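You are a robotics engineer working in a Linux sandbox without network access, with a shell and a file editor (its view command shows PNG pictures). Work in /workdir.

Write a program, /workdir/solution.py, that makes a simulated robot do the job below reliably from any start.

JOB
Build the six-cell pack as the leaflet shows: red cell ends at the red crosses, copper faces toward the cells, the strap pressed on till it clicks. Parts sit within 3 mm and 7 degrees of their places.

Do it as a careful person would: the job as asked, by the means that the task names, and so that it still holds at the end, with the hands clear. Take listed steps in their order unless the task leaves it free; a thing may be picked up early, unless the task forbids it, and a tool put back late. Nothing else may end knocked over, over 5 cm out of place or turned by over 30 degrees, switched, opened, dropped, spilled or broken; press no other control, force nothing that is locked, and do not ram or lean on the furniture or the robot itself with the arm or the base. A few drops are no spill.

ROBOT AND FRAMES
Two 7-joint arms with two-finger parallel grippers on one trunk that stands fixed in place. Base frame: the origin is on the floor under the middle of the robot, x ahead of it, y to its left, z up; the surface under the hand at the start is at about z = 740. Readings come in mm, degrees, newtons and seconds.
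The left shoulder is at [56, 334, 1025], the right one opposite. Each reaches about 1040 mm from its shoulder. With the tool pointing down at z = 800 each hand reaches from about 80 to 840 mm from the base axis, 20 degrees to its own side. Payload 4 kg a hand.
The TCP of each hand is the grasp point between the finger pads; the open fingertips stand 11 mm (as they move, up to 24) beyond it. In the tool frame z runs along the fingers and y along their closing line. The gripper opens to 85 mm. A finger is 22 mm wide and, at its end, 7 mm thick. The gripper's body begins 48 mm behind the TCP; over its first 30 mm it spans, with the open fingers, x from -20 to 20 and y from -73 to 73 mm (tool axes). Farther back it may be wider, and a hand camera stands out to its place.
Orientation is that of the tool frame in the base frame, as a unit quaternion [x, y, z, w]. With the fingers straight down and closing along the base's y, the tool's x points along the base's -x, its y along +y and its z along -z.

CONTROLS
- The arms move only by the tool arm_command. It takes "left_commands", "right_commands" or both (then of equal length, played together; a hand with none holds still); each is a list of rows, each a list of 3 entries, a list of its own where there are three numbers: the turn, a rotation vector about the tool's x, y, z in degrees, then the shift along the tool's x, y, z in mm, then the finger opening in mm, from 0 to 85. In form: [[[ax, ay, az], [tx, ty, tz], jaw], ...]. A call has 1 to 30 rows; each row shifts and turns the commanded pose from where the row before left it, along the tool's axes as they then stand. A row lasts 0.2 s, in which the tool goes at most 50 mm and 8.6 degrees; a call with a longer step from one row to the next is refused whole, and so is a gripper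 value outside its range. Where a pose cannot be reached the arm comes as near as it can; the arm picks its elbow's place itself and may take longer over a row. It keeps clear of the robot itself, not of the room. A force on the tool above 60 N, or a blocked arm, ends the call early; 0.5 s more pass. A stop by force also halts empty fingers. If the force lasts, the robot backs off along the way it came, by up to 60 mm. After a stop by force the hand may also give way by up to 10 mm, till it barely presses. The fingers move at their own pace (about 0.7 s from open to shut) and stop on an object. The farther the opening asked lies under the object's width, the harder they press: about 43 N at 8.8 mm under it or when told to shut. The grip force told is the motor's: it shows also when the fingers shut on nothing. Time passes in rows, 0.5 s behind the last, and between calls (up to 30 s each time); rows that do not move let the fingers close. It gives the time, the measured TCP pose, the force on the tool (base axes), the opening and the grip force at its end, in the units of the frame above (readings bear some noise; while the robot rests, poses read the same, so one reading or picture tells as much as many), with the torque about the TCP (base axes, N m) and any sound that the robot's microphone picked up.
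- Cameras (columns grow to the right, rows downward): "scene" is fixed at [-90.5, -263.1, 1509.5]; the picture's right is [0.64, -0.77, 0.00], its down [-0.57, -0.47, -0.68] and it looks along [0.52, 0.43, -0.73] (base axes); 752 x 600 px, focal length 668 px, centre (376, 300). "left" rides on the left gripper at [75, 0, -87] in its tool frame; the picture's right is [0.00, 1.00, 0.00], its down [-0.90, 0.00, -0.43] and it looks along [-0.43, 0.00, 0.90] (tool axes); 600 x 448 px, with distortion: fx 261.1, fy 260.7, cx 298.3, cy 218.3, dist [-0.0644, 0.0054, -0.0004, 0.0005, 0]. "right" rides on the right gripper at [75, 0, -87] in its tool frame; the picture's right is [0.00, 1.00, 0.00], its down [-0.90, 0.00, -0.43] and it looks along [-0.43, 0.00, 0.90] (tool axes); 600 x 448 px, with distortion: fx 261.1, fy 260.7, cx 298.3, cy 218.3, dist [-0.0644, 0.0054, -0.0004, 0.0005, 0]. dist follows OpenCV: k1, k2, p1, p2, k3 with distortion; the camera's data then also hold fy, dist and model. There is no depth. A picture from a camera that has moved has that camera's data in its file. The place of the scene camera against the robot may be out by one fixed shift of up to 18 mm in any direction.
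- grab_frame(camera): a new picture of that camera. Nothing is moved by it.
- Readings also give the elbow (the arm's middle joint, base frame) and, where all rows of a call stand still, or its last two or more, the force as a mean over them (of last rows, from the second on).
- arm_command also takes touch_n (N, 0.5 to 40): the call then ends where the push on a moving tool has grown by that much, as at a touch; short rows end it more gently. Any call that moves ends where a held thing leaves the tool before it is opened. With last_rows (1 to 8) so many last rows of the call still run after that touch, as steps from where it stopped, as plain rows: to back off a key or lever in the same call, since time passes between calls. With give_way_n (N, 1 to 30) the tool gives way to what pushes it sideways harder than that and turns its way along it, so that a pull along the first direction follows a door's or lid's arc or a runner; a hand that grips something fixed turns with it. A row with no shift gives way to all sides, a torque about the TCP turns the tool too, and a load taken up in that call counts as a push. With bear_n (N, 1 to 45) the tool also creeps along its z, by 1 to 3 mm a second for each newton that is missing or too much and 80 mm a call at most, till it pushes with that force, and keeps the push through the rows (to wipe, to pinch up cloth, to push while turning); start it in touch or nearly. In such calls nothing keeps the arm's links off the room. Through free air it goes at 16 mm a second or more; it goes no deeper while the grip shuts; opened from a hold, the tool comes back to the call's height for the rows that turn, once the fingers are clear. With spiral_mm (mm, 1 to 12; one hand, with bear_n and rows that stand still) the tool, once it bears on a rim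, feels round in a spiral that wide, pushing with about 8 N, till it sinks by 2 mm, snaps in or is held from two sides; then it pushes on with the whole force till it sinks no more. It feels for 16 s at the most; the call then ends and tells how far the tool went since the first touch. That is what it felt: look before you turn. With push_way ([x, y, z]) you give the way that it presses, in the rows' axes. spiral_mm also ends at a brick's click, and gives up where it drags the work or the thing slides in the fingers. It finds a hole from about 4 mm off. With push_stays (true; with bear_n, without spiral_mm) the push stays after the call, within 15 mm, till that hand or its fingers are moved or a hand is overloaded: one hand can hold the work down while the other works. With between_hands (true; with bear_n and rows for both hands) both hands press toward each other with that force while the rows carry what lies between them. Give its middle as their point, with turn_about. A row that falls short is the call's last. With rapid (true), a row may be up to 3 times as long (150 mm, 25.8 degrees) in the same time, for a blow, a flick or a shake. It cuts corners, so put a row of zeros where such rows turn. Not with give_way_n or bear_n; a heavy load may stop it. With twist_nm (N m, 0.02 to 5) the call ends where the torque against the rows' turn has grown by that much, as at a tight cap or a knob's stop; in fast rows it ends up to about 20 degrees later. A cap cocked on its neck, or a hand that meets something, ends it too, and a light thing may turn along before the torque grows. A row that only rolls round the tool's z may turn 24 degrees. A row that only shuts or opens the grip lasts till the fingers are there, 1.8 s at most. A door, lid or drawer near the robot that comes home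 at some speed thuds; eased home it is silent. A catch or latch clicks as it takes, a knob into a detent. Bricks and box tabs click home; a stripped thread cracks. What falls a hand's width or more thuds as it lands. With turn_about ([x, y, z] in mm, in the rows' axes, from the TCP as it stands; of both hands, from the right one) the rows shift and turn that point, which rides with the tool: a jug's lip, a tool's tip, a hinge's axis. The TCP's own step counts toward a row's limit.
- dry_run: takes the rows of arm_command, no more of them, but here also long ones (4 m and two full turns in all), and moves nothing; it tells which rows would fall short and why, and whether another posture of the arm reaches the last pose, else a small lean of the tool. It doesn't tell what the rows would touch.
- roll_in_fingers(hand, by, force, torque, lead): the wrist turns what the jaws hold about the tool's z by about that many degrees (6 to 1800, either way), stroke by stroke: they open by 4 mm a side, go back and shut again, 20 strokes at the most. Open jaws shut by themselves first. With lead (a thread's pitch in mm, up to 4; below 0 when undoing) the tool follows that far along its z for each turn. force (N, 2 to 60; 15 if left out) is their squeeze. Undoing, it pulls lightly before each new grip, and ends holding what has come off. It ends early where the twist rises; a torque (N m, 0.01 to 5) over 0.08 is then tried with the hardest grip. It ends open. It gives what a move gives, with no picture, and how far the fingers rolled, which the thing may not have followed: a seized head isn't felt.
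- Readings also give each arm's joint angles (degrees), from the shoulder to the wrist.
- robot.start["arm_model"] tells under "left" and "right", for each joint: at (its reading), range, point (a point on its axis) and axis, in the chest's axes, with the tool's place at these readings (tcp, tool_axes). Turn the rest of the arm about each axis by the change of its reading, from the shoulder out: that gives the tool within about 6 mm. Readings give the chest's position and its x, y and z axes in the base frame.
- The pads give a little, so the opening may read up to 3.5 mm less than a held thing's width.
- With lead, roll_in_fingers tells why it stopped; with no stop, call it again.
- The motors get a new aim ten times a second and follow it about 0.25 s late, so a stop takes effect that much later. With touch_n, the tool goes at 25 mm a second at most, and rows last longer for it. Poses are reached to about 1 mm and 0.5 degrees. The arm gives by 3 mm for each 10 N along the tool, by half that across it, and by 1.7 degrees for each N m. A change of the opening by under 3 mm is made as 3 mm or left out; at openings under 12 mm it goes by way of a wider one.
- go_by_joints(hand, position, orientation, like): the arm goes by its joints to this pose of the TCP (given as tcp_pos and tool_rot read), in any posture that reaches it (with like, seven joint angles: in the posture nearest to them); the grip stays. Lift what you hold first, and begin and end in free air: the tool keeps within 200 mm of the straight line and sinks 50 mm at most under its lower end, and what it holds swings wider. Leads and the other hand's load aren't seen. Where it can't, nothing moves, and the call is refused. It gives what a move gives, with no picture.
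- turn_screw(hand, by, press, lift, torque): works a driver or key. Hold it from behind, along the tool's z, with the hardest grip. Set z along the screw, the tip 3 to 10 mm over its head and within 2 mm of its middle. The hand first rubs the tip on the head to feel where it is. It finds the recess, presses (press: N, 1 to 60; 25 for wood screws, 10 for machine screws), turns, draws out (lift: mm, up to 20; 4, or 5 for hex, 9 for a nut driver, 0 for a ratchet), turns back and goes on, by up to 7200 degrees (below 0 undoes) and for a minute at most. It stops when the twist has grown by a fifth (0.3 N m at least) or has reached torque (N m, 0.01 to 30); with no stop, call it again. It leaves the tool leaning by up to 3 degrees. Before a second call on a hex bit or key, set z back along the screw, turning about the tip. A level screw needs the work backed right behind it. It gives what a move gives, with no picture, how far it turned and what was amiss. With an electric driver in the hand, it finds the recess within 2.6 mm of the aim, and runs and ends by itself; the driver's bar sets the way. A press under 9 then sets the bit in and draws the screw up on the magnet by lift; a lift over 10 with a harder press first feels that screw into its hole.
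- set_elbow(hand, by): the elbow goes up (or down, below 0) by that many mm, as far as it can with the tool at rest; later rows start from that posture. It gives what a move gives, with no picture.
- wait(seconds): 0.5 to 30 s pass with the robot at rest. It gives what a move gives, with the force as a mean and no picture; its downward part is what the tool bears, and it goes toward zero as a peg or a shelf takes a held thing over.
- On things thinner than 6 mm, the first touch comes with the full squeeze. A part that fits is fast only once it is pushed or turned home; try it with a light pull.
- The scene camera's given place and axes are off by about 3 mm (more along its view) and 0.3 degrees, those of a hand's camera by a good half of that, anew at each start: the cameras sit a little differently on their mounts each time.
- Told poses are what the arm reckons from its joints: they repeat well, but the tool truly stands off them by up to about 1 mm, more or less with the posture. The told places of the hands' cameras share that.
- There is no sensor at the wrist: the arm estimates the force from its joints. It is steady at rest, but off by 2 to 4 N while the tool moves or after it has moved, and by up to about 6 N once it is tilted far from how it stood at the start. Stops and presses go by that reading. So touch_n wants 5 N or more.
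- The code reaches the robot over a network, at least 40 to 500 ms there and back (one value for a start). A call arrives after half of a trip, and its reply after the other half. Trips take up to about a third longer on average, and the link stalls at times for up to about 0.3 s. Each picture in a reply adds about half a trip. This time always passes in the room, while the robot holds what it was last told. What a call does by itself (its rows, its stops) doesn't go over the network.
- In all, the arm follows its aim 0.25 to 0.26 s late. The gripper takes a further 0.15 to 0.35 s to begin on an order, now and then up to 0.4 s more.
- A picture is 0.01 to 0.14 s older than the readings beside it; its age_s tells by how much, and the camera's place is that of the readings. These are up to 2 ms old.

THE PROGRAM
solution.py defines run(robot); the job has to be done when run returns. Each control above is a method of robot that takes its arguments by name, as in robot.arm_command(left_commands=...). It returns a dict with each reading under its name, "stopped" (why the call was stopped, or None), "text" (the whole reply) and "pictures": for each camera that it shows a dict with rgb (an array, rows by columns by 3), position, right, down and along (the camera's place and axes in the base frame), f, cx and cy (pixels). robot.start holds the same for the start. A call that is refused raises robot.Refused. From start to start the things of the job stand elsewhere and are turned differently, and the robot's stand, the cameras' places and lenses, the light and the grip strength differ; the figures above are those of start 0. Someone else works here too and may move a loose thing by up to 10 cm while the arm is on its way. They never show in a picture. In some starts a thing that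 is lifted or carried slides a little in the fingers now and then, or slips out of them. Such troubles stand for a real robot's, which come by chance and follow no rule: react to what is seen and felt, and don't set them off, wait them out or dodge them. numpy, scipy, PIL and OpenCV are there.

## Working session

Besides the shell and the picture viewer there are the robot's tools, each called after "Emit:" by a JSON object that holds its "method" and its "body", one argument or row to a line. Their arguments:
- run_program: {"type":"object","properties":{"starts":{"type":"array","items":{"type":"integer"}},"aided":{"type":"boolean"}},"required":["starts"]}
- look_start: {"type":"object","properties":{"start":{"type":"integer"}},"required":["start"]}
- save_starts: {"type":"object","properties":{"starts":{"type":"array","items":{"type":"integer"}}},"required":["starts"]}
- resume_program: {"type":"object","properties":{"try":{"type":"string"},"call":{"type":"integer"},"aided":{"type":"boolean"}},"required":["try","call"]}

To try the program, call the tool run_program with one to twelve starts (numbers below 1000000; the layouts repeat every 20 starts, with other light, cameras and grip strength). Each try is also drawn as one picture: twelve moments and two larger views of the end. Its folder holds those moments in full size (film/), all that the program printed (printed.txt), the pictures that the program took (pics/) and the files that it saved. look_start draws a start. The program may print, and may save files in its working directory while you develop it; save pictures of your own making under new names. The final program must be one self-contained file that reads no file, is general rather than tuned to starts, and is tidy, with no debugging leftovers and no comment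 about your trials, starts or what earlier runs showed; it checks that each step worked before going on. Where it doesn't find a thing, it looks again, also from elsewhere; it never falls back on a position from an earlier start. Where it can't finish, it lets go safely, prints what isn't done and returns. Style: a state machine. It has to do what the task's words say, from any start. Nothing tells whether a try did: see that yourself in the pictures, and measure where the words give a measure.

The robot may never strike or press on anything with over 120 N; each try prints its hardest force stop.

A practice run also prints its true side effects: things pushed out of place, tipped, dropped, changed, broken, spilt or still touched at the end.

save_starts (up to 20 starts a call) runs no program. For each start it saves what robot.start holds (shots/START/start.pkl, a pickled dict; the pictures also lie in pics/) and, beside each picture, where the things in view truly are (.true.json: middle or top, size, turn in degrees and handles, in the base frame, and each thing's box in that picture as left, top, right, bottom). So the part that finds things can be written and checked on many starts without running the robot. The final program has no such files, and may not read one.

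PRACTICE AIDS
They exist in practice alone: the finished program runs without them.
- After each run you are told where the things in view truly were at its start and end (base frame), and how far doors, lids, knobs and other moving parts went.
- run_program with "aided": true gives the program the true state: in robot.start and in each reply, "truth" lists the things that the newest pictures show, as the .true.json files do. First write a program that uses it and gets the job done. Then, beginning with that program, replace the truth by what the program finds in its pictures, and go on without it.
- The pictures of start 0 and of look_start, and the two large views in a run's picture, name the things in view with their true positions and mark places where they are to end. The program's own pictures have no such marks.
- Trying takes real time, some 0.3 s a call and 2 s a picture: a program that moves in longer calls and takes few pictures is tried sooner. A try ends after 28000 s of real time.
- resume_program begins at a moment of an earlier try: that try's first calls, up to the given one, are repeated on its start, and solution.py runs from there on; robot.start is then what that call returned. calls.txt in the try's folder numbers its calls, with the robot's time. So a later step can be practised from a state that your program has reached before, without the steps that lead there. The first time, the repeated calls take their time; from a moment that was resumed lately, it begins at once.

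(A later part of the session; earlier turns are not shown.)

```bash
cd /workdir; cat build.sh; wc -l src/*.py; cat src/i_job.py
```

```text
cd /workdir; cat src/[a-z]_*.py > w/S.py; cp w/S.py solution.py; for f in "$@"; do cat $f >> solution.py; done
    87 src/a_geom.py
   276 src/b_shapes.py
   165 src/c_view.py
   160 src/d_fit.py
   194 src/e_find.py
   149 src/f_room.py
   214 src/g_arm.py
   214 src/h_plan.py
   633 src/i_job.py
  2092 total
# ---------------------------------------------------------------- the job

class Job:
    """The state machine: each state is a method that gives the next state, or None at the end."""

    SURVEY = ((520, 470, 35), (560, 300, 15), (560, 130, 0), (560, -40, 0), (340, -40, 0), (340, 130, 0),
              (375, 390, 30))                                           # x, y to the arm's side, yaw
    CALIBRATION = ((25, -45, 100, 0, 0), (25, 45, 100, 0, 0), (-15, 0, 90, 0, 25), (0, 30, 105, 90, 0),
                   (0, -30, 105, -90, 0), (-50, 0, 130, 180, 0))        # from the cradle: x, y, z, yaw, lean
    SWEEPS = ((0, 0), (0, 0), (1.8, 0), (-1.8, 0), (0, 1.8), (0, -1.8), (3.5, 0), (-3.5, 0))    # around a seat
    MOST_STEPS, MOST_TROUBLES, MOST_SURVEYS = 600, 30, 6

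    def __init__(self, robot):
        self.robot, self.readings = robot, dict(robot.start)
        self.arms = [Arm(robot, self.readings, name) for name in ("right", "left")]
        self.active, self.parked, self.calibrated = None, set(), set()
        self.bench, self.pack, self.views = None, None, []
        self.loose, self.filled, self.strangers, self.failed_holds = [], [], [], []
        self.move, self.in_hand = None, None
        self.steps = self.troubles = self.surveys = 0
        self.surveyed = self.inspected = self.clicked = False

    def run(self):
        state = self.survey
        while state:
            self.steps += 1
            if self.steps > self.MOST_STEPS or self.troubles > self.MOST_TROUBLES:
                state = self.finish
            try:
                state = state()
            except (Trouble, self.robot.Refused) as trouble:
                print(f"{state.__name__}: {trouble}")
                self.troubles += 1
                state = None if state == self.finish else self.recover
        self.report()

    # ------------------------------------------------------------ moving and looking

    @property
    def seated(self):
        return [Part(seat.shape, self.pack.pose @ seat.pose) for seat in self.filled]

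    @property
    def built(self):
        return [self.pack] + self.seated if self.pack else []

    @property
    def known(self):
        return self.loose + self.built

    @property
    def empty(self):
        return [seat for seat in SEATS if seat not in self.filled]

    @property
    def fillable(self):
        """The empty seats in which a part counts as seated when it is seen there: the strap has to click."""
        return [seat for seat in self.empty if seat.shape is not STRAP or self.clicked]

    def route(self, arm, goal):
        """The lowest way to the goal that leaves room all along, else the roomiest; and its room."""
        points = hand_points(self.move.grip.width if arm.held_width else OPEN)
        obstacles = self.known
        if arm.held_width:
            points = np.vstack([points, carry(self.in_hand, np.vstack([self.move.part.shape.core,
                                                                       self.move.part.shape.corners]))])
            obstacles = [part for part in obstacles if part is not self.move.part]
        terrain = Terrain(self.bench, obstacles) if self.bench else None
        best = (None, -math.inf)
        for legs in arm.routes(goal):
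            across = [legs[0][-1]] + sum(legs[1:-1], [])
            poses = across[:1] + [pose for a, b in zip(across, across[1:]) for pose in arm.line(a, b, step=20.0)]
            room = math.inf if terrain is None else min(min(terrain.room(placed), terrain.above_ground(placed) - 8.0)
                                                        for placed in (carry(pose, points) for pose in poses))
            if room > best[1] and arm.is_free(sum(legs, [])):
                best = (legs, room)
            if best[1] >= 12.0:
                break
        return best

    def go(self, arm, goal):
        for other in self.arms:
            if other not in self.parked and (other is not arm or arm.wound):
                self.park(other)
        self.parked.discard(arm)
        self.active = arm
        self.travel(arm, goal)
        if np.abs(twist_of(inverse(goal) @ arm.pose)).max() > 4.0:
            raise Trouble(f"the {arm.name} hand fell short")
        arm.raise_elbow()

    def travel(self, arm, goal):
        legs, room = self.route(arm, goal)
        if room < -10.0:
            raise Trouble(f"no way for the {arm.name} hand")
        poses, last = [], arm.aim
        for leg in legs:
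            if len(leg) > 1 or np.abs(twist_of(inverse(last) @ leg[-1])).max() > 0.05:
                poses += leg + leg[-1:]
                last = leg[-1]
        stopped = arm.follow(poses)
        if stopped:
            arm.wait(1.0)
            raise Trouble(stopped)

    def park(self, arm):
        place = fingers_down(420, arm.side * 560, 1010, arm.side * 65)
        self.travel(arm, place)
        if arm.wound:
            arm.unwind(place)
        self.parked.add(arm)

    def can_look_from(self, arm, pose, terrain):
        return arm.reaches(pose) and (terrain is None or terrain.room(carry(pose, hand_points(OPEN))) >= 6.0)

    def look_from(self, arm, choices, least=2):
        """A view for each list of tool poses, from the first pose of it that the arm can take."""
        terrain = Terrain(self.bench, self.known) if self.bench else None
        views = []
        for poses in choices:
            pose = next((pose for pose in poses if self.can_look_from(arm, pose, terrain)), None)
            if pose is not None:
                self.go(arm, pose)
                views.append(arm.look())
        if len(views) < least:
            raise Trouble(f"the {arm.name} hand cannot get a view")
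        return views

    def look_around(self, place, height=170.0, spread=85.0, behind=False):
        """Views of a place from three sides, or from all four, by the arm that suits it or that holds a part."""
        def poses(station):
            x, y, facing = station
            return [shift(*place[:2], TABLE_Z + height + higher) @ turn(z=facing + yaw) @ fingers_down(x, y, 0)
                    for higher in (0, 60) for yaw in (0, 30, -30, 60, -60)]

        def merit(arm):
            reached = sum(any(map(arm.reaches, poses(station))) for station in stations)
            return bool(arm.held_width), reached, arm is self.active

        stations = [(-10, -spread, 0), (-10, spread, 0), (-70, 0, 0)] + [(0, 0, 180)] * behind
        return self.look_from(max(self.arms, key=merit), map(poses, stations))

    def find_pack(self, views, area):
        """Takes the cradle's pose from the best find, nearness to its last place counted; false if there is none."""
        def merit(found):
            match, part = found
            return match - (0.002 * np.linalg.norm(part.centre - self.pack.centre) if self.calibrated else 0.0)

        shape = cradle_shape(self.filled)
        finds = [found for thorough in (False, True) for found in find(shape, views, [], self.bench, area, thorough)]
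        if not finds:
            print("the cradle was not found")
            return False
        self.pack = Part(CRADLE, at_height(max(finds, key=merit)[1].pose, TABLE_Z))
        return True

    def refit_pack(self, views, wobble=FIXED):
        """Corrects the cradle's pose; false, and nothing changed, if it is not near where it was.

        Its bays are much alike, so a poor match is tried again from places along its length.
        """
        best = None
        for along in (0, 9, -9, 18, -18, 27, -27):
            pack = Part(CRADLE, self.pack.pose @ shift(y=along))
            seated = [Part(seat.shape, pack.pose @ seat.pose) for seat in self.filled]
            share, count = fit(pack, copies(views), self.loose + seated, LEVEL, wobble=wobble)
            if count >= 20 and share > (best[0] + 0.1 if best else 0.45) and (share > 0.7 or not along):
                best = (share, pack)
            if best and best[0] > 0.75:
                break
        if best:
            self.pack.pose = best[1].pose
        return best is not None

    def sits(self, seat, views):
        """Whether the views show a part in this seat, the right way round."""
        rest = [self.pack] + [part for part, other in zip(self.seated, self.filled) if other is not seat]
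        part = Part(seat.shape, self.pack.pose @ seat.pose)
        views = copies(views)
        if seat.shape in TERMINALS:
            ring = carry(part.pose, np.c_[circle(2.0, 8), np.full(8, RING_TOP)])
            in_place = np.median([pick(view.mask("ring"), view.project(ring)).mean() for view in views]) > 0.55
        else:
            several = len(views) > 1
            share, count = fit(part, views, rest, (2.0, 2.0, 1.5 if several else 0.3, 1.5, 1.5, 3.0),
                               wobble=STEADY if several else FIXED, reaches=(4, 2.5, 2.5))
            in_place = share > 0.35 and count > 6 and self.is_at(part, seat)
        least = 0.4 if seat.shape is CELL else -0.3
        return in_place and filling(part, views, rest) > 0.7 and sense(part, views, rest) > least

    def is_at(self, part, seat):
        off = twist_of(inverse(shift(*seat.shape.centre)) @ inverse(self.pack.pose @ seat.pose) @ part.pose
                       @ shift(*seat.shape.centre))
        if seat.shape is STRAP:
            return part.shape is STRAP and np.linalg.norm(off[:3]) < (10.0 if self.clicked else 2.5)
        return part.shape is seat.shape and np.linalg.norm(off[:3]) < 2.5 and np.linalg.norm(off[4:]) < 7.0

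    def missing(self, shape):
        return sum(seat.shape is shape for seat in self.empty) - sum(part.shape is shape for part in self.loose)

    def good_match(self, part):
        """How well a part has to match its pictures: among the pack's parts, or on them, fewer of its edges show."""
        on_top = part.centre[2] > TABLE_Z + FLOOR + 2 * CELL_RADIUS
        return 0.42 if in_cradle(part, self.pack) and (part.shape is CELL or on_top) else 0.62

    def adopt(self, shape, views, margin, area=BENCH, thorough=False):
        """Adds the finds of this shape that beat a good match by the margin to the loose parts, as many as miss."""
        def strange(part):
            return any(kind is shape and np.linalg.norm(place - part.centre) < 12.0 for kind, place in self.strangers)

        leads = {part: match - self.good_match(part)
                 for match, part in find(shape, views, self.known, self.bench, area, thorough)}
        finds = [part for part, lead in leads.items() if lead > margin and not strange(part)]
        for part in sorted(finds, key=leads.get, reverse=True)[:self.missing(shape)]:
            seats = [seat for seat in self.fillable if self.is_at(part, seat)]
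            self.filled += seats
            self.loose += [] if seats else [part]

    # ------------------------------------------------------------ states that look

    def survey(self):
        """Looks over the whole bench with both hands."""
        self.surveys += 1
        if self.surveys > self.MOST_SURVEYS:
            return self.finish
        self.bench, self.loose, self.views = None, [], []
        self.surveyed, self.inspected = True, False
        aside = 20.0 * ((self.surveys - 1) % 3)
        for arm in sorted(self.arms, key=lambda arm: arm is not self.active):
            self.views += self.look_from(arm, [
                [fingers_down(x, arm.side * (y + aside), 990 - aside, arm.side * (yaw + more)) for more in (0, 20, -20)]
                for x, y, yaw in self.SURVEY])
        return self.find_cradle

    def find_cradle(self):
        self.bench = Bench(self.views)
        return self.locate if self.find_pack(self.views, BENCH) else self.survey

    def follow_cradle(self):
        """Looks for the cradle, which is not where it was, from higher up; a held part stays in the hand."""
        print("the cradle is not where it was")
        arm, before, self.surveyed = self.active, replace(self.pack), False
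        if arm.pose[2, 3] < TABLE_Z + 130.0:
            arm.rise(50.0)
        views = self.look_around(before.centre, 210.0)
        for view in views if arm.held_width else ():
            view.clear = unexplained(view, [Part(self.move.part.shape, view.tool @ self.in_hand)])
        found = self.find_pack(views, area_around(before.centre, 170.0, 240.0))
        if not found or np.abs(twist_of(inverse(before.pose) @ self.pack.pose)).max() < 1.5:
            return self.put_back if arm.held_width else self.survey
        self.surveyed = True
        if not arm.held_width:
            return self.inspect
        self.move.target = self.pack.pose @ inverse(before.pose) @ self.move.target
        return self.aim

    def locate(self):
        """Finds the loose parts in the survey, and maps what else stands about."""
        self.loose, self.bench = [], Bench(self.views)
        for shape in (CELL, STRAP) + CONTACTS:
            for thorough in (False, True):
                if self.missing(shape):
                    self.adopt(shape, self.views, -0.17 if thorough else -0.07, thorough=thorough)
        for view in self.views:
            self.bench.learn(view, self.known)
        return self.choose if len(self.calibrated) == len(self.arms) else self.calibrate

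    def calibrate(self):
        """Finds how each camera sits on its hand from close views of the cradle's marks."""
        for arm in sorted(set(self.arms) - self.calibrated, key=lambda arm: arm is not self.active):
            centre = shift(*self.pack.pose[:3, 3])
            views = self.look_from(arm, [[centre @ shift(x, y, z + higher) @ turn(z=yaw + more) @ turn(y=-lean)
                                          @ fingers_down(0, 0, 0) for higher in (0, 40) for more in (0, 25, -25)]
                                         for x, y, z, yaw, lean in self.CALIBRATION])
            pack = replace(self.pack)
            share, _ = fit(pack, copies(views), self.loose + self.seated, (15.0, 15.0, 0.6, 0.1, 0.1, 10.0),
                           wobble=STEADY, reaches=(9, 6, 4, 2.5, 2.5), camera=arm.camera)
            if share < 0.7:
                print("the cradle is not where it was")
                arm.camera.correction = np.eye(4)
                return self.survey
            self.pack.pose = at_height(pack.pose, TABLE_Z)
            self.calibrated.add(arm)
        return self.locate

    def choose(self):
        """Plans the next move for the first empty seat in the leaflet's order."""
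        self.move = None
        if not self.empty:
            return self.finish
        if not self.surveyed:
            return self.survey
        seat = self.empty[0]
        if seat.shape is STRAP and not self.inspected:
< truncated lines 307-330 >
... self.move = aside
                break
        if self.move is None:
            print(f"no grip suits a {seat.shape.name}")
            return self.survey
        return self.examine

    def examine(self):
        """Looks at the part closely from two sides, in the cradle from three; the last time from over its grip."""
        def poses(heights, *places):
            return [shift(*(way * across + forth * ahead + (0, 0, up))) @ tool
                    for up in heights for way, forth in places]

        move, arm, part, tool = self.move, self.move.arm, self.move.part, self.move.hold.tool
        self.failed_holds.append((arm, move.grip, part.centre))
        ahead, across = unit(np.cross((0, 0, 1), tool[:3, 1])), tool[:3, 1] * (1, 1, 0)
        side = 1 if across @ (arm.pose[:3, 3] - tool[:3, 3]) > 0 else -1
        choices = [poses((85, 125, 55), (70 * side, 20), (-70 * side, 20), (0, 60), (0, -60)),
                   poses((60, 80, 110, 45), (0, -15), (0, 0))]
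        if in_cradle(part, self.pack):
            choices.insert(1, poses((65, 100), (0, 85), (0, -85)))
        views = self.look_from(arm, choices, least=1)
        before = replace(part)
        others = [other for other in self.known if other is not part]
        if settle(part, views, others, STEADY, FLAT if part.lying else LOOSE) < self.good_match(before):
            print(f"a {part.shape.name} is not where it was")
            part.pose = before.pose
            return self.search
        move.seen = True
        self.level(part)
        for view in views:
            self.bench.learn(view, self.known)
        planned, move.hold = move.hold, Planner(self, part).picks.get((arm, move.grip))
        change = twist_of(inverse(before.pose) @ part.pose)
        if (move.hold is None or move.hold.cost > planned.cost + 100.0
                or np.linalg.norm(change[3:]) > 25.0 or np.linalg.norm(change[:3]) > 15.0):
            self.failed_holds.pop()
            return self.choose
        lifted = shift(z=50.0) @ move.hold.tool
        return self.grasp if arm.is_free([lifted, move.hold.tool, lifted]) else self.choose

    @staticmethod
    def level(part):
        """Sets a part that was seen nearly upright exactly so."""
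        if part.pose[2, 2] > math.cos(math.radians(4.5)):
            part.pose = shift(*part.centre) @ turn(z=heading(part.pose[:3, 0])) @ shift(*-part.shape.centre)

    def inspect(self):
        """Checks all seats in close views of the pack, and looks for missing parts in and around it."""
        views = self.look_around(self.pack.centre + (25, 0, 0), 135.0, 60.0, behind=True)
        if not self.refit_pack(views, STEADY):
            return self.follow_cradle
        self.inspected = True
        for seat in self.fillable:
            if self.missing(seat.shape) and self.sits(seat, views):
                self.filled.append(seat)
        doubted = [seat for seat in self.filled if not self.sits(seat, views)]
        self.filled = [seat for seat in self.filled if seat not in doubted]
        self.adopt_near(self.pack.centre, views)
        for seat in doubted:
            if seat not in self.filled and self.missing(seat.shape):
                print(f"a {seat.shape.name} shows badly in its seat, but lies nowhere else")
                self.filled.append(seat)
        return self.choose

    def adopt_near(self, place, views, margin=0.05):
        for shape in (CELL, STRAP) + CONTACTS:
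            if self.missing(shape):
                self.adopt(shape, views, margin, area_around(place, 150.0, 190.0), thorough=True)

    def search(self):
        """Looks for the part of the present move around the place where it was last."""
        part, seen, self.move = self.move.part, self.move.seen, None
        if part in self.loose:
            self.loose.remove(part)
        place = part.centre
        views = self.look_around(place)
        if np.linalg.norm(self.pack.centre - place) < 220.0 and self.refit_pack(views, STEADY):
            for seat in self.fillable[:1]:
                if seat.shape is part.shape and self.sits(seat, views):
                    self.filled.append(seat)
                    return self.choose
        elif in_cradle(part, self.pack):
            return self.follow_cradle
        for other in neighbours(part, self.loose, 60.0):
            near = best_views(views, other.centre, 3)
            if len(near) > 1 and settle(other, near, self.known, STEADY) < self.good_match(other):
                self.loose.remove(other)
        self.adopt_near(place, views, -0.05 if seen else 0.05)
        if not self.missing(part.shape):
            return self.choose
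        if not seen:
            self.strangers = self.strangers[-3:] + [(part.shape, place)]
        return self.survey

    # ------------------------------------------------------------ states that handle a part

    def grasp(self):
        move, arm, part, tool = self.move, self.move.arm, self.move.part, self.move.hold.tool
        inside = move.grip.seats and in_cradle(part, self.pack)
        opening = move.grip.width + 6.0 if inside and part.shape is CELL else move.hold.opening
        lowest = carry(tool, pad_points(move.grip.width))[:, 2].min()
        clear = carry(part.pose, part.shape.corners)[:, 2].max() - lowest + 6.0
        arm.jaw = opening
        if arm.move(shift(z=clear + 20.0) @ tool, 15.0, rest=0) or arm.move(shift(z=clear) @ tool, 6.0):
            raise Trouble("the hand was stopped over the part")
        early = arm.feel_to(tool, 3.0)
        if early > (7.0 if inside else 3.0):
            raise Trouble("the fingers came down on something")
        if early > 3.0 and part.shape is not CELL:      # they rest on its shoulders: it lies higher than it seemed
            part.pose = shift(z=early) @ part.pose
        if arm.reading("force")[2] > Arm.TOUCH:
            arm.rise(1.5)
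        arm.set_jaw(0.0)
        arm.wait()
        if not -3.5 < arm.width - move.grip.width < 2.5:
            arm.set_jaw(opening)
            raise Trouble(f"the fingers missed the {part.shape.name}")
        self.failed_holds.pop()
        arm.held_width = arm.width
        x, _, z, _, pitch, _ = twist_of(inverse(arm.pose) @ part.pose @ move.grip.tool)
        self.in_hand = nudge((x, 0, z, 0, pitch, 0)) @ inverse(move.grip.tool)
        if arm.rise(clear + 6.0, 8.0):
            arm.wait(1.0)
        return self.aim if move.seat else self.set_down

    def measure_held(self, view):
        """Corrects the held part's pose in the hand from a view; false if it does not show there."""
        part, tool = self.move.part, view.tool
        others = [other for other in self.known if other is not part]
        part.pose = tool @ self.in_hand
        trial = replace(part)
        share, _ = fit(trial, [view], others, (0.9, 1.0, 3.5, 0.3, 1.0, 1.0), tool)
        if share < 0.68 or np.linalg.norm(trial.centre - part.centre) > 5.0:
            for sunk, pitch in itertools.product((0, 5, 10), (0, 12, -12, 28, -28)):
                guess = Part(part.shape, tool @ shift(z=sunk + 15) @ turn(y=pitch) @ shift(z=-15) @ self.in_hand)
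                match, _ = fit(guess, [view], others, (6.0, 1.5, 3.0, 1.0, 8.0, 2.0), tool, reaches=(10, 6, 4, 2.5))
                match -= 0.012 * np.linalg.norm(rotation_vector(inverse(part.pose) @ guess.pose)).clip(max=15.0)
                if match > share + 0.08:
                    share, trial = match, guess
        if share < 0.45:
            print(f"the {part.shape.name} is not seen well in the hand")
            return False
        part.pose = level_cell(trial.pose) if part.shape is CELL else trial.pose
        self.in_hand = inverse(tool) @ part.pose
        return True

    def set_down(self):
        """Puts the held part on the table, to take it anew from there."""
        move, arm, part = self.move, self.move.arm, self.move.part
        self.go(arm, shift(z=35.0) @ move.target @ inverse(self.in_hand))
        self.measure_held(arm.look())
        tool = move.target @ inverse(self.in_hand)
        arm.move(shift(z=15.0) @ tool, 8.0)
        arm.feel_to(shift(z=-6.0) @ tool)
        part.pose = arm.pose @ self.in_hand
        self.let_go(arm, move.grip.width + WIDE)
        part.pose = move.target
        return self.choose

    def let_go(self, arm, opening):
        if arm.reading("force")[2] > Arm.TOUCH:
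            arm.rise(0.27 * arm.reading("force")[2], 3.0)
        arm.set_jaw(opening)
        arm.follow([], rest=2)
        arm.rise(12.0, 4.0)
        arm.rise(33.0, 15.0)
        arm.jaw = OPEN

    def aim(self):
        """Measures the held part and the cradle in one view, from where the part shows against the table."""
        move, arm, part = self.move, self.move.arm, self.move.part
        seat = inverse(self.pack.pose) @ move.target
        hover = shift(z={CELL: 34.0, STRAP: 22.0}.get(part.shape, 42.0)) @ move.target @ inverse(self.in_hand)
        ahead = -self.pack.pose[:3, 0] * np.sign(self.pack.pose[:3, 0] @ hover[:3, 0])
        beyond_cells = shift(*(ahead * (SLOT_X - ahead @ (move.target - self.pack.pose)[:3, 3]))) @ hover
        self.go(arm, beyond_cells if part.shape is not CELL and arm.reaches(beyond_cells) else hover)
        view = arm.look()
        measured = self.measure_held(view)
        if not self.refit_pack([view]):
            return self.follow_cradle
        if not measured:
            return self.put_back
        if part.shape in CONTACTS and sense(part, [view]) < -0.3:
            return self.turn_round
        move.target = self.pack.pose @ seat
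        tool = move.target @ inverse(self.in_hand)
        if not arm.reaches(tool) or tool[2, 2] > -0.93:
            return self.put_back
        if arm.move(shift(z=hover[2, 3] - tool[2, 3]) @ tool, 15.0):
            raise Trouble("the hand was stopped over the cradle")
        return self.insert

    def insert(self):
        """Lowers the held part into its seat; where it meets the rim, it feels round for the way in."""
        move, arm = self.move, self.move.arm
        rim, seated = {CELL: (5.0, 2.5), STRAP: (9.0, 5.0)}.get(move.part.shape, (RIM - FLOOR, 2.5))
        tool, arm.heard = move.target @ inverse(self.in_hand), ""
        gap = arm.feel_to(shift(z=-3.0) @ tool) - 3.0
        if seated < gap < rim + 6.0:
            rim = gap + 1.0
            for offset in self.SWEEPS[move.sweeps:][:2]:
                move.sweeps += 1
                centre = shift(*(self.pack.pose[:3, :2] @ offset)) @ tool
                arm.move(shift(z=rim + 2.0) @ centre, 3.0)
                steps = list(circle(1.6, 6)) * 4
                circles = [shift(*step, rim + 1.0 - 0.19 * row) @ centre for row, step in enumerate(steps)]
                if not arm.follow(circles, touch_n=15.0):
                    gap = arm.feel_to(shift(z=-3.0) @ centre, 1.5) - 3.0
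                    if gap < seated:
                        break
        if gap < seated:
            return self.press if move.part.shape is STRAP else self.release
        move.sweeps += 4 * (gap >= rim + 6.0)
        if move.sweeps < len(self.SWEEPS):
            return self.aim
        print(f"the {move.part.shape.name} does not go in")
        self.surveyed, self.strangers = False, []
        return self.put_back

    def turn_round(self):
        """The held part shows its other face than was thought: it is taken anew."""
        self.in_hand = self.in_hand @ turn(z=180)
        self.move.grip = replace(self.move.grip, tool=turn(z=180) @ self.move.grip.tool)
        return self.put_back

    def put_back(self):
        """Sets the held part down on a free spot, standing as it does in the hand."""
        move, arm = self.move, self.move.arm
        move.given_up = True
        arm.rise(30.0)
        planner = Planner(self, move.part)
        hand = hand_points(move.grip.width + WIDE)
        spots = [(arm.strain(tool) - planner.terrain.room(carry(tool, hand)) + 40.0 * tool[2, 2], rest)
                 for rest in planner.stops() for tool in [rest @ inverse(self.in_hand)] if tool[2, 2] < -0.5]
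        cost, move.target = min(spots, key=lambda spot: spot[0], default=(math.inf, None))
        if cost == math.inf:
            raise Trouble("no free spot for the held part")
        move.seat = None
        return self.set_down

    def press(self):
        """Presses the strap down till it clicks, and then once more, firmly."""
        arm = self.move.arm
        arm.follow([], rest=10, bear_n=25.0)
        arm.follow([], rest=10, bear_n=45.0)
        if not arm.heard:
            arm.rise(-4.0, 1.0)
            arm.wait()
        if arm.heard:
            self.clicked = True
            return self.release
        print("the strap did not click")
        self.inspected = False
        return self.put_back

    def release(self):
        move, arm = self.move, self.move.arm
        move.part.pose = arm.pose @ self.in_hand
        self.let_go(arm, move.grip.width + 6.0)
        return self.verify

    def verify(self):
        move, arm = self.move, self.move.arm
        arm.rise(15.0)
        view = arm.look()
        self.loose.remove(move.part)
        self.filled.append(move.seat)
        if not (self.refit_pack([view]) and self.sits(move.seat, [view])):
            print(f"the {move.part.shape.name} is not seen in its seat")
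            if move.part.shape is STRAP:
                return self.inspect
            self.filled.pop()
            return self.search
        print(f"{len(self.filled)} of {len(SEATS)}: {move.part.shape.name} seated")
        return self.choose

    # ------------------------------------------------------------ states that end a trouble or the job

    def recover(self):
        """Frees the hand, then looks again."""
        arm, move = self.active, self.move
        if arm is None:
            return self.survey
        holding, arm.held_width = arm.held_width, None
        arm.wait(1.0)
        if holding:
            if arm.width > holding - 4.0:
                if not move.given_up:
                    arm.held_width = holding
                    return self.put_back
                self.drop_off(arm)
            move.part.pose = arm.pose @ self.in_hand
        if arm.pose[2, 3] < TABLE_Z + 90.0:
            arm.rise(50.0)
        arm.set_jaw(OPEN)
        return self.search if move and self.bench else self.survey

    def drop_off(self, arm):
        """Lowers what the hand holds till it rests on whatever is below, and lets go."""
        arm.feel_to(at_height(arm.aim, TABLE_Z), 3.0)
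        self.let_go(arm, self.move.grip.width + 6.0)

    def finish(self):
        if self.active and self.active.held_width:
            self.drop_off(self.active)
        for arm in self.arms:
            if arm not in self.parked:
                self.park(arm)

    def report(self):
        print(f"not done: {', '.join(seat.shape.name for seat in self.empty)}" if self.empty else "the pack is built")


def run(robot):
    Job(robot).run()
```

```bash
cd /workdir; sed -n 296,335p src/i_job.py; cat src/h_plan.py
```

```text
        planners = [Planner(self, part) for part in self.loose if part.shape is seat.shape]
        if not planners:
            print(f"a {seat.shape.name} is missing")
            self.strangers = []
            return self.survey if self.inspected else self.inspect

        def rank(move):
            way = abs(move.part.centre[1] - move.target[1, 3])
            return move.cost + 0.02 * way - 100.0 * in_cradle(move.part, self.pack)

        moves = [move for planner in planners for move in [planner.direct(seat, self.pack)] if move]
        if not moves or min(move.cost for move in moves) > 90.0:
            moves = [move for planner in planners for move in [planner.by_stops(seat, self.pack)] if move]
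        self.move = min(moves, key=rank, default=None)
        goal = carry(self.pack.pose, seat.centre)
        in_the_way = [part for part in self.loose if part.shape is not seat.shape
                      and in_cradle(part, self.pack) and np.linalg.norm(part.centre - goal) < part.shape.radius + 45.0]
        if self.move is None or self.move.cost > 220.0:
            in_the_way += [part for planner in planners for part in neighbours(planner.part, self.loose, 25.0)]
        for part in in_the_way:
            aside = Planner(self, part).aside()
            if aside and aside.cost < 150.0:
                self.move = aside
                break
        if self.move is None:
            print(f"no grip suits a {seat.shape.name}")
            return self.survey
        return self.examine

    def examine(self):
        """Looks at the part closely from two sides, in the cradle from three; the last time from over its grip."""
        def poses(heights, *places):
            return [shift(*(way * across + forth * ahead + (0, 0, up))) @ tool
                    for up in heights for way, forth in places]

        move, arm, part, tool = self.move, self.move.arm, self.move.part, self.move.hold.tool
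        self.failed_holds.append((arm, move.grip, part.centre))
        ahead, across = unit(np.cross((0, 0, 1), tool[:3, 1])), tool[:3, 1] * (1, 1, 0)
        side = 1 if across @ (arm.pose[:3, 3] - tool[:3, 3]) > 0 else -1
        choices = [poses((85, 125, 55), (70 * side, 20), (-70 * side, 20), (0, 60), (0, -60)),
# ---------------------------------------------------------------- grips and plans

TIP_GAP = 1.2       # between the fingertips and the underside of a lying part
LYING = (turn(x=90), turn(x=-96), turn(y=90), turn(y=-90))      # copper up, on its copper and tab, on either edge


@dataclass(eq=False)
class Grip:
    tool: np.ndarray        # the tool's pose in the part's frame
    width: float
    seats: bool             # whether the part can go into its seat when held like this
    cost: float = 0.0


def grip_pair(across, approach, tips, width, seats=False):
    """The two grips, half a turn apart, that close along across with the fingertips at tips."""
    pair = []
    for sign in (1, -1):
        tool = shift(*(np.array(tips, float) - fingertip(width) * np.array(approach)))
        tool[:3, :3] = np.array([np.cross(sign * np.array(across), approach), sign * np.array(across), approach]).T
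        pair.append(Grip(tool, width, seats))
    return pair


def square_grips(shape):
    """The grips that come square onto one of the part's faces."""
    x, y, z = np.eye(3)
    if shape is CELL:
        return grip_pair(x, -z, (0, 0, -4.5), 2 * CELL_HALF, True) + grip_pair(y, -z, (0, 0, -6), 2 * CELL_RADIUS)
    if shape is STRAP:
        tips = (0, 0, STRAP_THICK + 1.5)
        return grip_pair(x, -z, tips, 2 * RIB_HALF, True) + grip_pair(y, -z, tips, 8.0)
    length, tab = (np.ptp(solid.corners[:, 0]) for solid in shape.hull)
    height, tips = shape.corners[:, 2].max(), (0, 0, BODY_HEIGHT + 2.0)
    found = grip_pair(x, -z, tips, tab, True) + grip_pair(y, -z, tips, 2 * HALF_THICK)
    for face in (1, -1):
        low = face * (TIP_GAP - HALF_THICK)
        found += grip_pair(x, -face * y, (0, low, PAD_HALF + 2.0), length)
        found += grip_pair(z, -face * y, (0, low, height / 2), height)
        found += grip_pair(x, -face * y, (0, low, BODY_HEIGHT + PAD_HALF + 2.0), tab)
        for end in (1, -1) if shape is LINK else ():
            found += grip_pair(z, -face * y, (end * (tab / 2 + PAD_HALF + 2.0), low, BODY_HEIGHT / 2), BODY_HEIGHT)
    for edge in (1, -1):
        found += grip_pair(y, -edge * x, (-edge * 4.0, 0, COPPER_TOP + PAD_HALF + 1.0), 2 * HALF_THICK)
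    return found


def slanted_grips(shape):
    """Grips on a link or terminal that clear the table both while it lies, flat or on edge, and once it stands."""
    x, y, _ = np.eye(3)
    found = []
    for side, angle in itertools.product((1, -1), np.radians([35.0, 55.0])):
        sine, cosine = math.sin(angle), math.cos(angle)
        tips = (0, side * (TIP_GAP - HALF_THICK + PAD_HALF * cosine), 2.0 + PAD_HALF * sine)
        found += grip_pair(x, (0, -side * sine, -cosine), tips, np.ptp(shape.corners[:, 0]))
        tips = (0, 0, COPPER_TOP + 1.5 + PAD_HALF * sine)
        found += grip_pair(y, (-side * sine, 0, -cosine), tips, 2 * HALF_THICK)
    return found


def end_grips():
    """Shallow grips across either end of a cell, for one that is propped up among other things."""
    found = []
    for end, angle in itertools.product((1, -1), np.radians([0.0, 35.0])):
        approach = np.array([-end * math.sin(angle), 0, -math.cos(angle)])
        found += grip_pair((0, 1, 0), approach, (end * 10.0, 0, 0) + 3.0 * approach, 2 * CELL_RADIUS)
    return [replace(grip, cost=40.0) for grip in found]


def leaning(grip, angle):
    """The grip, tipped about its closing line with the fingertips' corners no deeper than before."""
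    tips = shift(z=fingertip(grip.width))
    lift = shift(x=math.copysign(3.0, angle), z=-PAD_HALF * abs(math.sin(math.radians(angle))))
    return Grip(grip.tool @ tips @ lift @ turn(y=angle) @ inverse(tips), grip.width, False, cost=35.0)


@lru_cache(maxsize=None)
def grips(shape):
    square = square_grips(shape)
    special = slanted_grips(shape) if shape in CONTACTS else end_grips() if shape is CELL else []
    return square + special + [leaning(grip, angle) for grip in square for angle in (-22.0, 22.0)]


@dataclass
class Hold:
    cost: float
    tool: np.ndarray
    opening: float


@dataclass
class Move:
    """Take a part and bring it to its seat or, where there is none, to a pose on the table."""
    cost: float
    arm: Arm
    grip: Grip
    target: np.ndarray
    seat: Part = None
    part: Part = None
    hold: Hold = None
    sweeps: int = 0
    seen: bool = False      # whether a close look has confirmed the part
    given_up: bool = False


class Planner:
    """Chooses the arm and the grip for one part, and a stop on the table where one grip won't do."""

    ROOM_COSTS = ((-6.0, 400.0), (-0.01, 150.0), (0.0, 70.0), (3.0, 30.0), (6.0, 10.0), (12.0, 3.0), (21.0, 0.0))
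    SINK_COSTS = ((0.0, 0.0), (4.0, 32.0), (6.0, 140.0))
    OPENINGS = ((WIDE, 0.0), (7.0, 15.0))       # how much wider than the part, and the cost of it
    ON_BOARD = 20.0                             # for each mm that an open finger would land too early
    SKIM = 0.3                                  # the height of shut fingertips that come near the ground
    REGRIP, CHANGE_OF_ARM = 45.0, 8.0

    def __init__(self, job, part):
        self.part, self.arms, self.active, self.failed = part, job.arms, job.active, job.failed_holds
        others = [other for other in job.loose if other is not part]
        self.terrain, self.around_pack = Terrain(job.bench, others + job.built), Terrain(job.bench, others)
        propped = part.shape is CELL and part.pose[2, 2] < 0.9
        self.picks = self.holds(part.pose, in_cradle(part, job.pack) and not propped)

    def holds(self, pose, inside=False):
        """The holds on the part at this pose, by arm and grip."""
        found = {}
        for grip in grips(self.part.shape):
            tool = pose @ grip.tool
            if tool[2, 2] > -0.42:
                continue
            sunk = self.SKIM - self.terrain.above_ground(carry(tool, pad_points(grip.width)))
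            tool = shift(z=sunk if sunk > -3.0 else 0.0) @ tool
            sunk *= 1.0 if tool[2, 2] < -0.9 else 2.0       # slanted pads bite only with a corner
            strains = {arm: arm.strain(tool) + arm.strain(shift(z=55.0) @ tool) for arm in self.arms}
            if sunk > self.SINK_COSTS[-1][0] or min(strains.values()) == math.inf:
                continue
            cost, opening = self.opening(tool, grip.width, self.around_pack if inside and grip.seats else self.terrain)
            cost += grip.cost + np.interp(sunk, *zip(*self.SINK_COSTS)) + 20.0 * (1.0 + tool[2, 2])
            found.update({(arm, grip): Hold(cost + strain, tool, opening)
                          for arm, strain in strains.items() if cost + strain < math.inf})
        return found

    def opening(self, tool, width, terrain):
        """The cost of the hand's tight room at this pose, and the opening with which it is least."""
        best, shut = (math.inf, None), terrain.room(carry(tool, pad_points(width)))
        for wider, cost in self.OPENINGS:
            if cost < best[0]:
                hand = carry(tool, hand_points(width + wider))
                pads, linkage = np.split(hand, [len(pad_points(width + wider))])
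                if terrain.above_ground(linkage) >= 6.0:
                    cost += self.ON_BOARD * max(0.0, -terrain.above_ground(pads))
                    cost += np.interp(min(terrain.room(hand), shut), *zip(*self.ROOM_COSTS), left=math.inf)
                    best = (cost, width + wider) if cost < best[0] else best
        return best

    def stops(self):
        """Poses of the part on free spots of the table."""
        shape, pose = self.part.shape, self.part.pose
        attitudes = rests(shape)[:1]
        if self.part.lying:
            lying = max(LYING, key=lambda attitude: attitude[2, :3] @ pose[2, :3])
            attitudes.append(shift(z=-carry(lying, shape.corners)[:, 2].min()) @ lying)
        for spot, yaw, attitude in itertools.product(self.terrain.free_spots(shape.radius + 18.0),
                                                     range(0, 360, 30), attitudes):
            rest = turn(z=yaw) @ attitude
            yield shift(*(spot - carry(rest, shape.centre)[:2]), TABLE_Z) @ rest

    def failures(self, arm, grip):
        return sum((who, how) == (arm, grip) and np.linalg.norm(place - self.part.centre) < 8.0
                   for who, how, place in self.failed)

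    def best(self, endings):
        moves = [replace(ending, part=self.part, hold=self.picks[key],
                         cost=ending.cost + self.picks[key].cost + self.CHANGE_OF_ARM * (ending.arm is not self.active)
                         + 60.0 * self.failures(*key))
                 for key, ending in endings.items() if key in self.picks]
        return min(moves, key=lambda move: move.cost, default=None)

    def seatings(self, seat, pack):
        endings = {}
        for half_turn in (0, 180) if seat.shape is STRAP else (0,):
            target = pack.pose @ seat.pose @ turn(z=half_turn)
            for (arm, grip), hold in self.holds(target, inside=True).items():
                cost = hold.cost + 10.0 * (hold.tool[0, 0] > 0.5)       # the cradle shows best from the near side
                if grip.seats and ((arm, grip) not in endings or cost < endings[arm, grip].cost):
                    endings[arm, grip] = Move(cost, arm, grip, target, seat)
        return endings

    def direct(self, seat, pack):
        return self.best(self.seatings(seat, pack))

    def by_stops(self, seat, pack):
        """The first move of the cheapest way to the seat, with up to two stops on the table."""
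        endings, stops = self.seatings(seat, pack), [(rest, self.holds(rest)) for rest in self.stops()]
        for rest, holds in stops * 2:
            onward = min((hold.cost + endings[key].cost for key, hold in holds.items() if key in endings),
                         default=math.inf)
            self.offer(endings, rest, holds, onward + self.REGRIP)
        return self.best(endings)

    def aside(self):
        """A move that just takes the part out of the way."""
        endings = {}
        for rest in self.stops():
            if np.linalg.norm(carry(rest, self.part.shape.centre) - self.part.centre) > 60.0:
                self.offer(endings, rest, self.holds(rest), 0.0)
        return self.best(endings)

    @staticmethod
    def offer(endings, rest, holds, onward):
        for key, hold in holds.items():
            if hold.cost + onward < (endings[key].cost if key in endings else math.inf):
                endings[key] = Move(hold.cost + onward, *key, rest)
```

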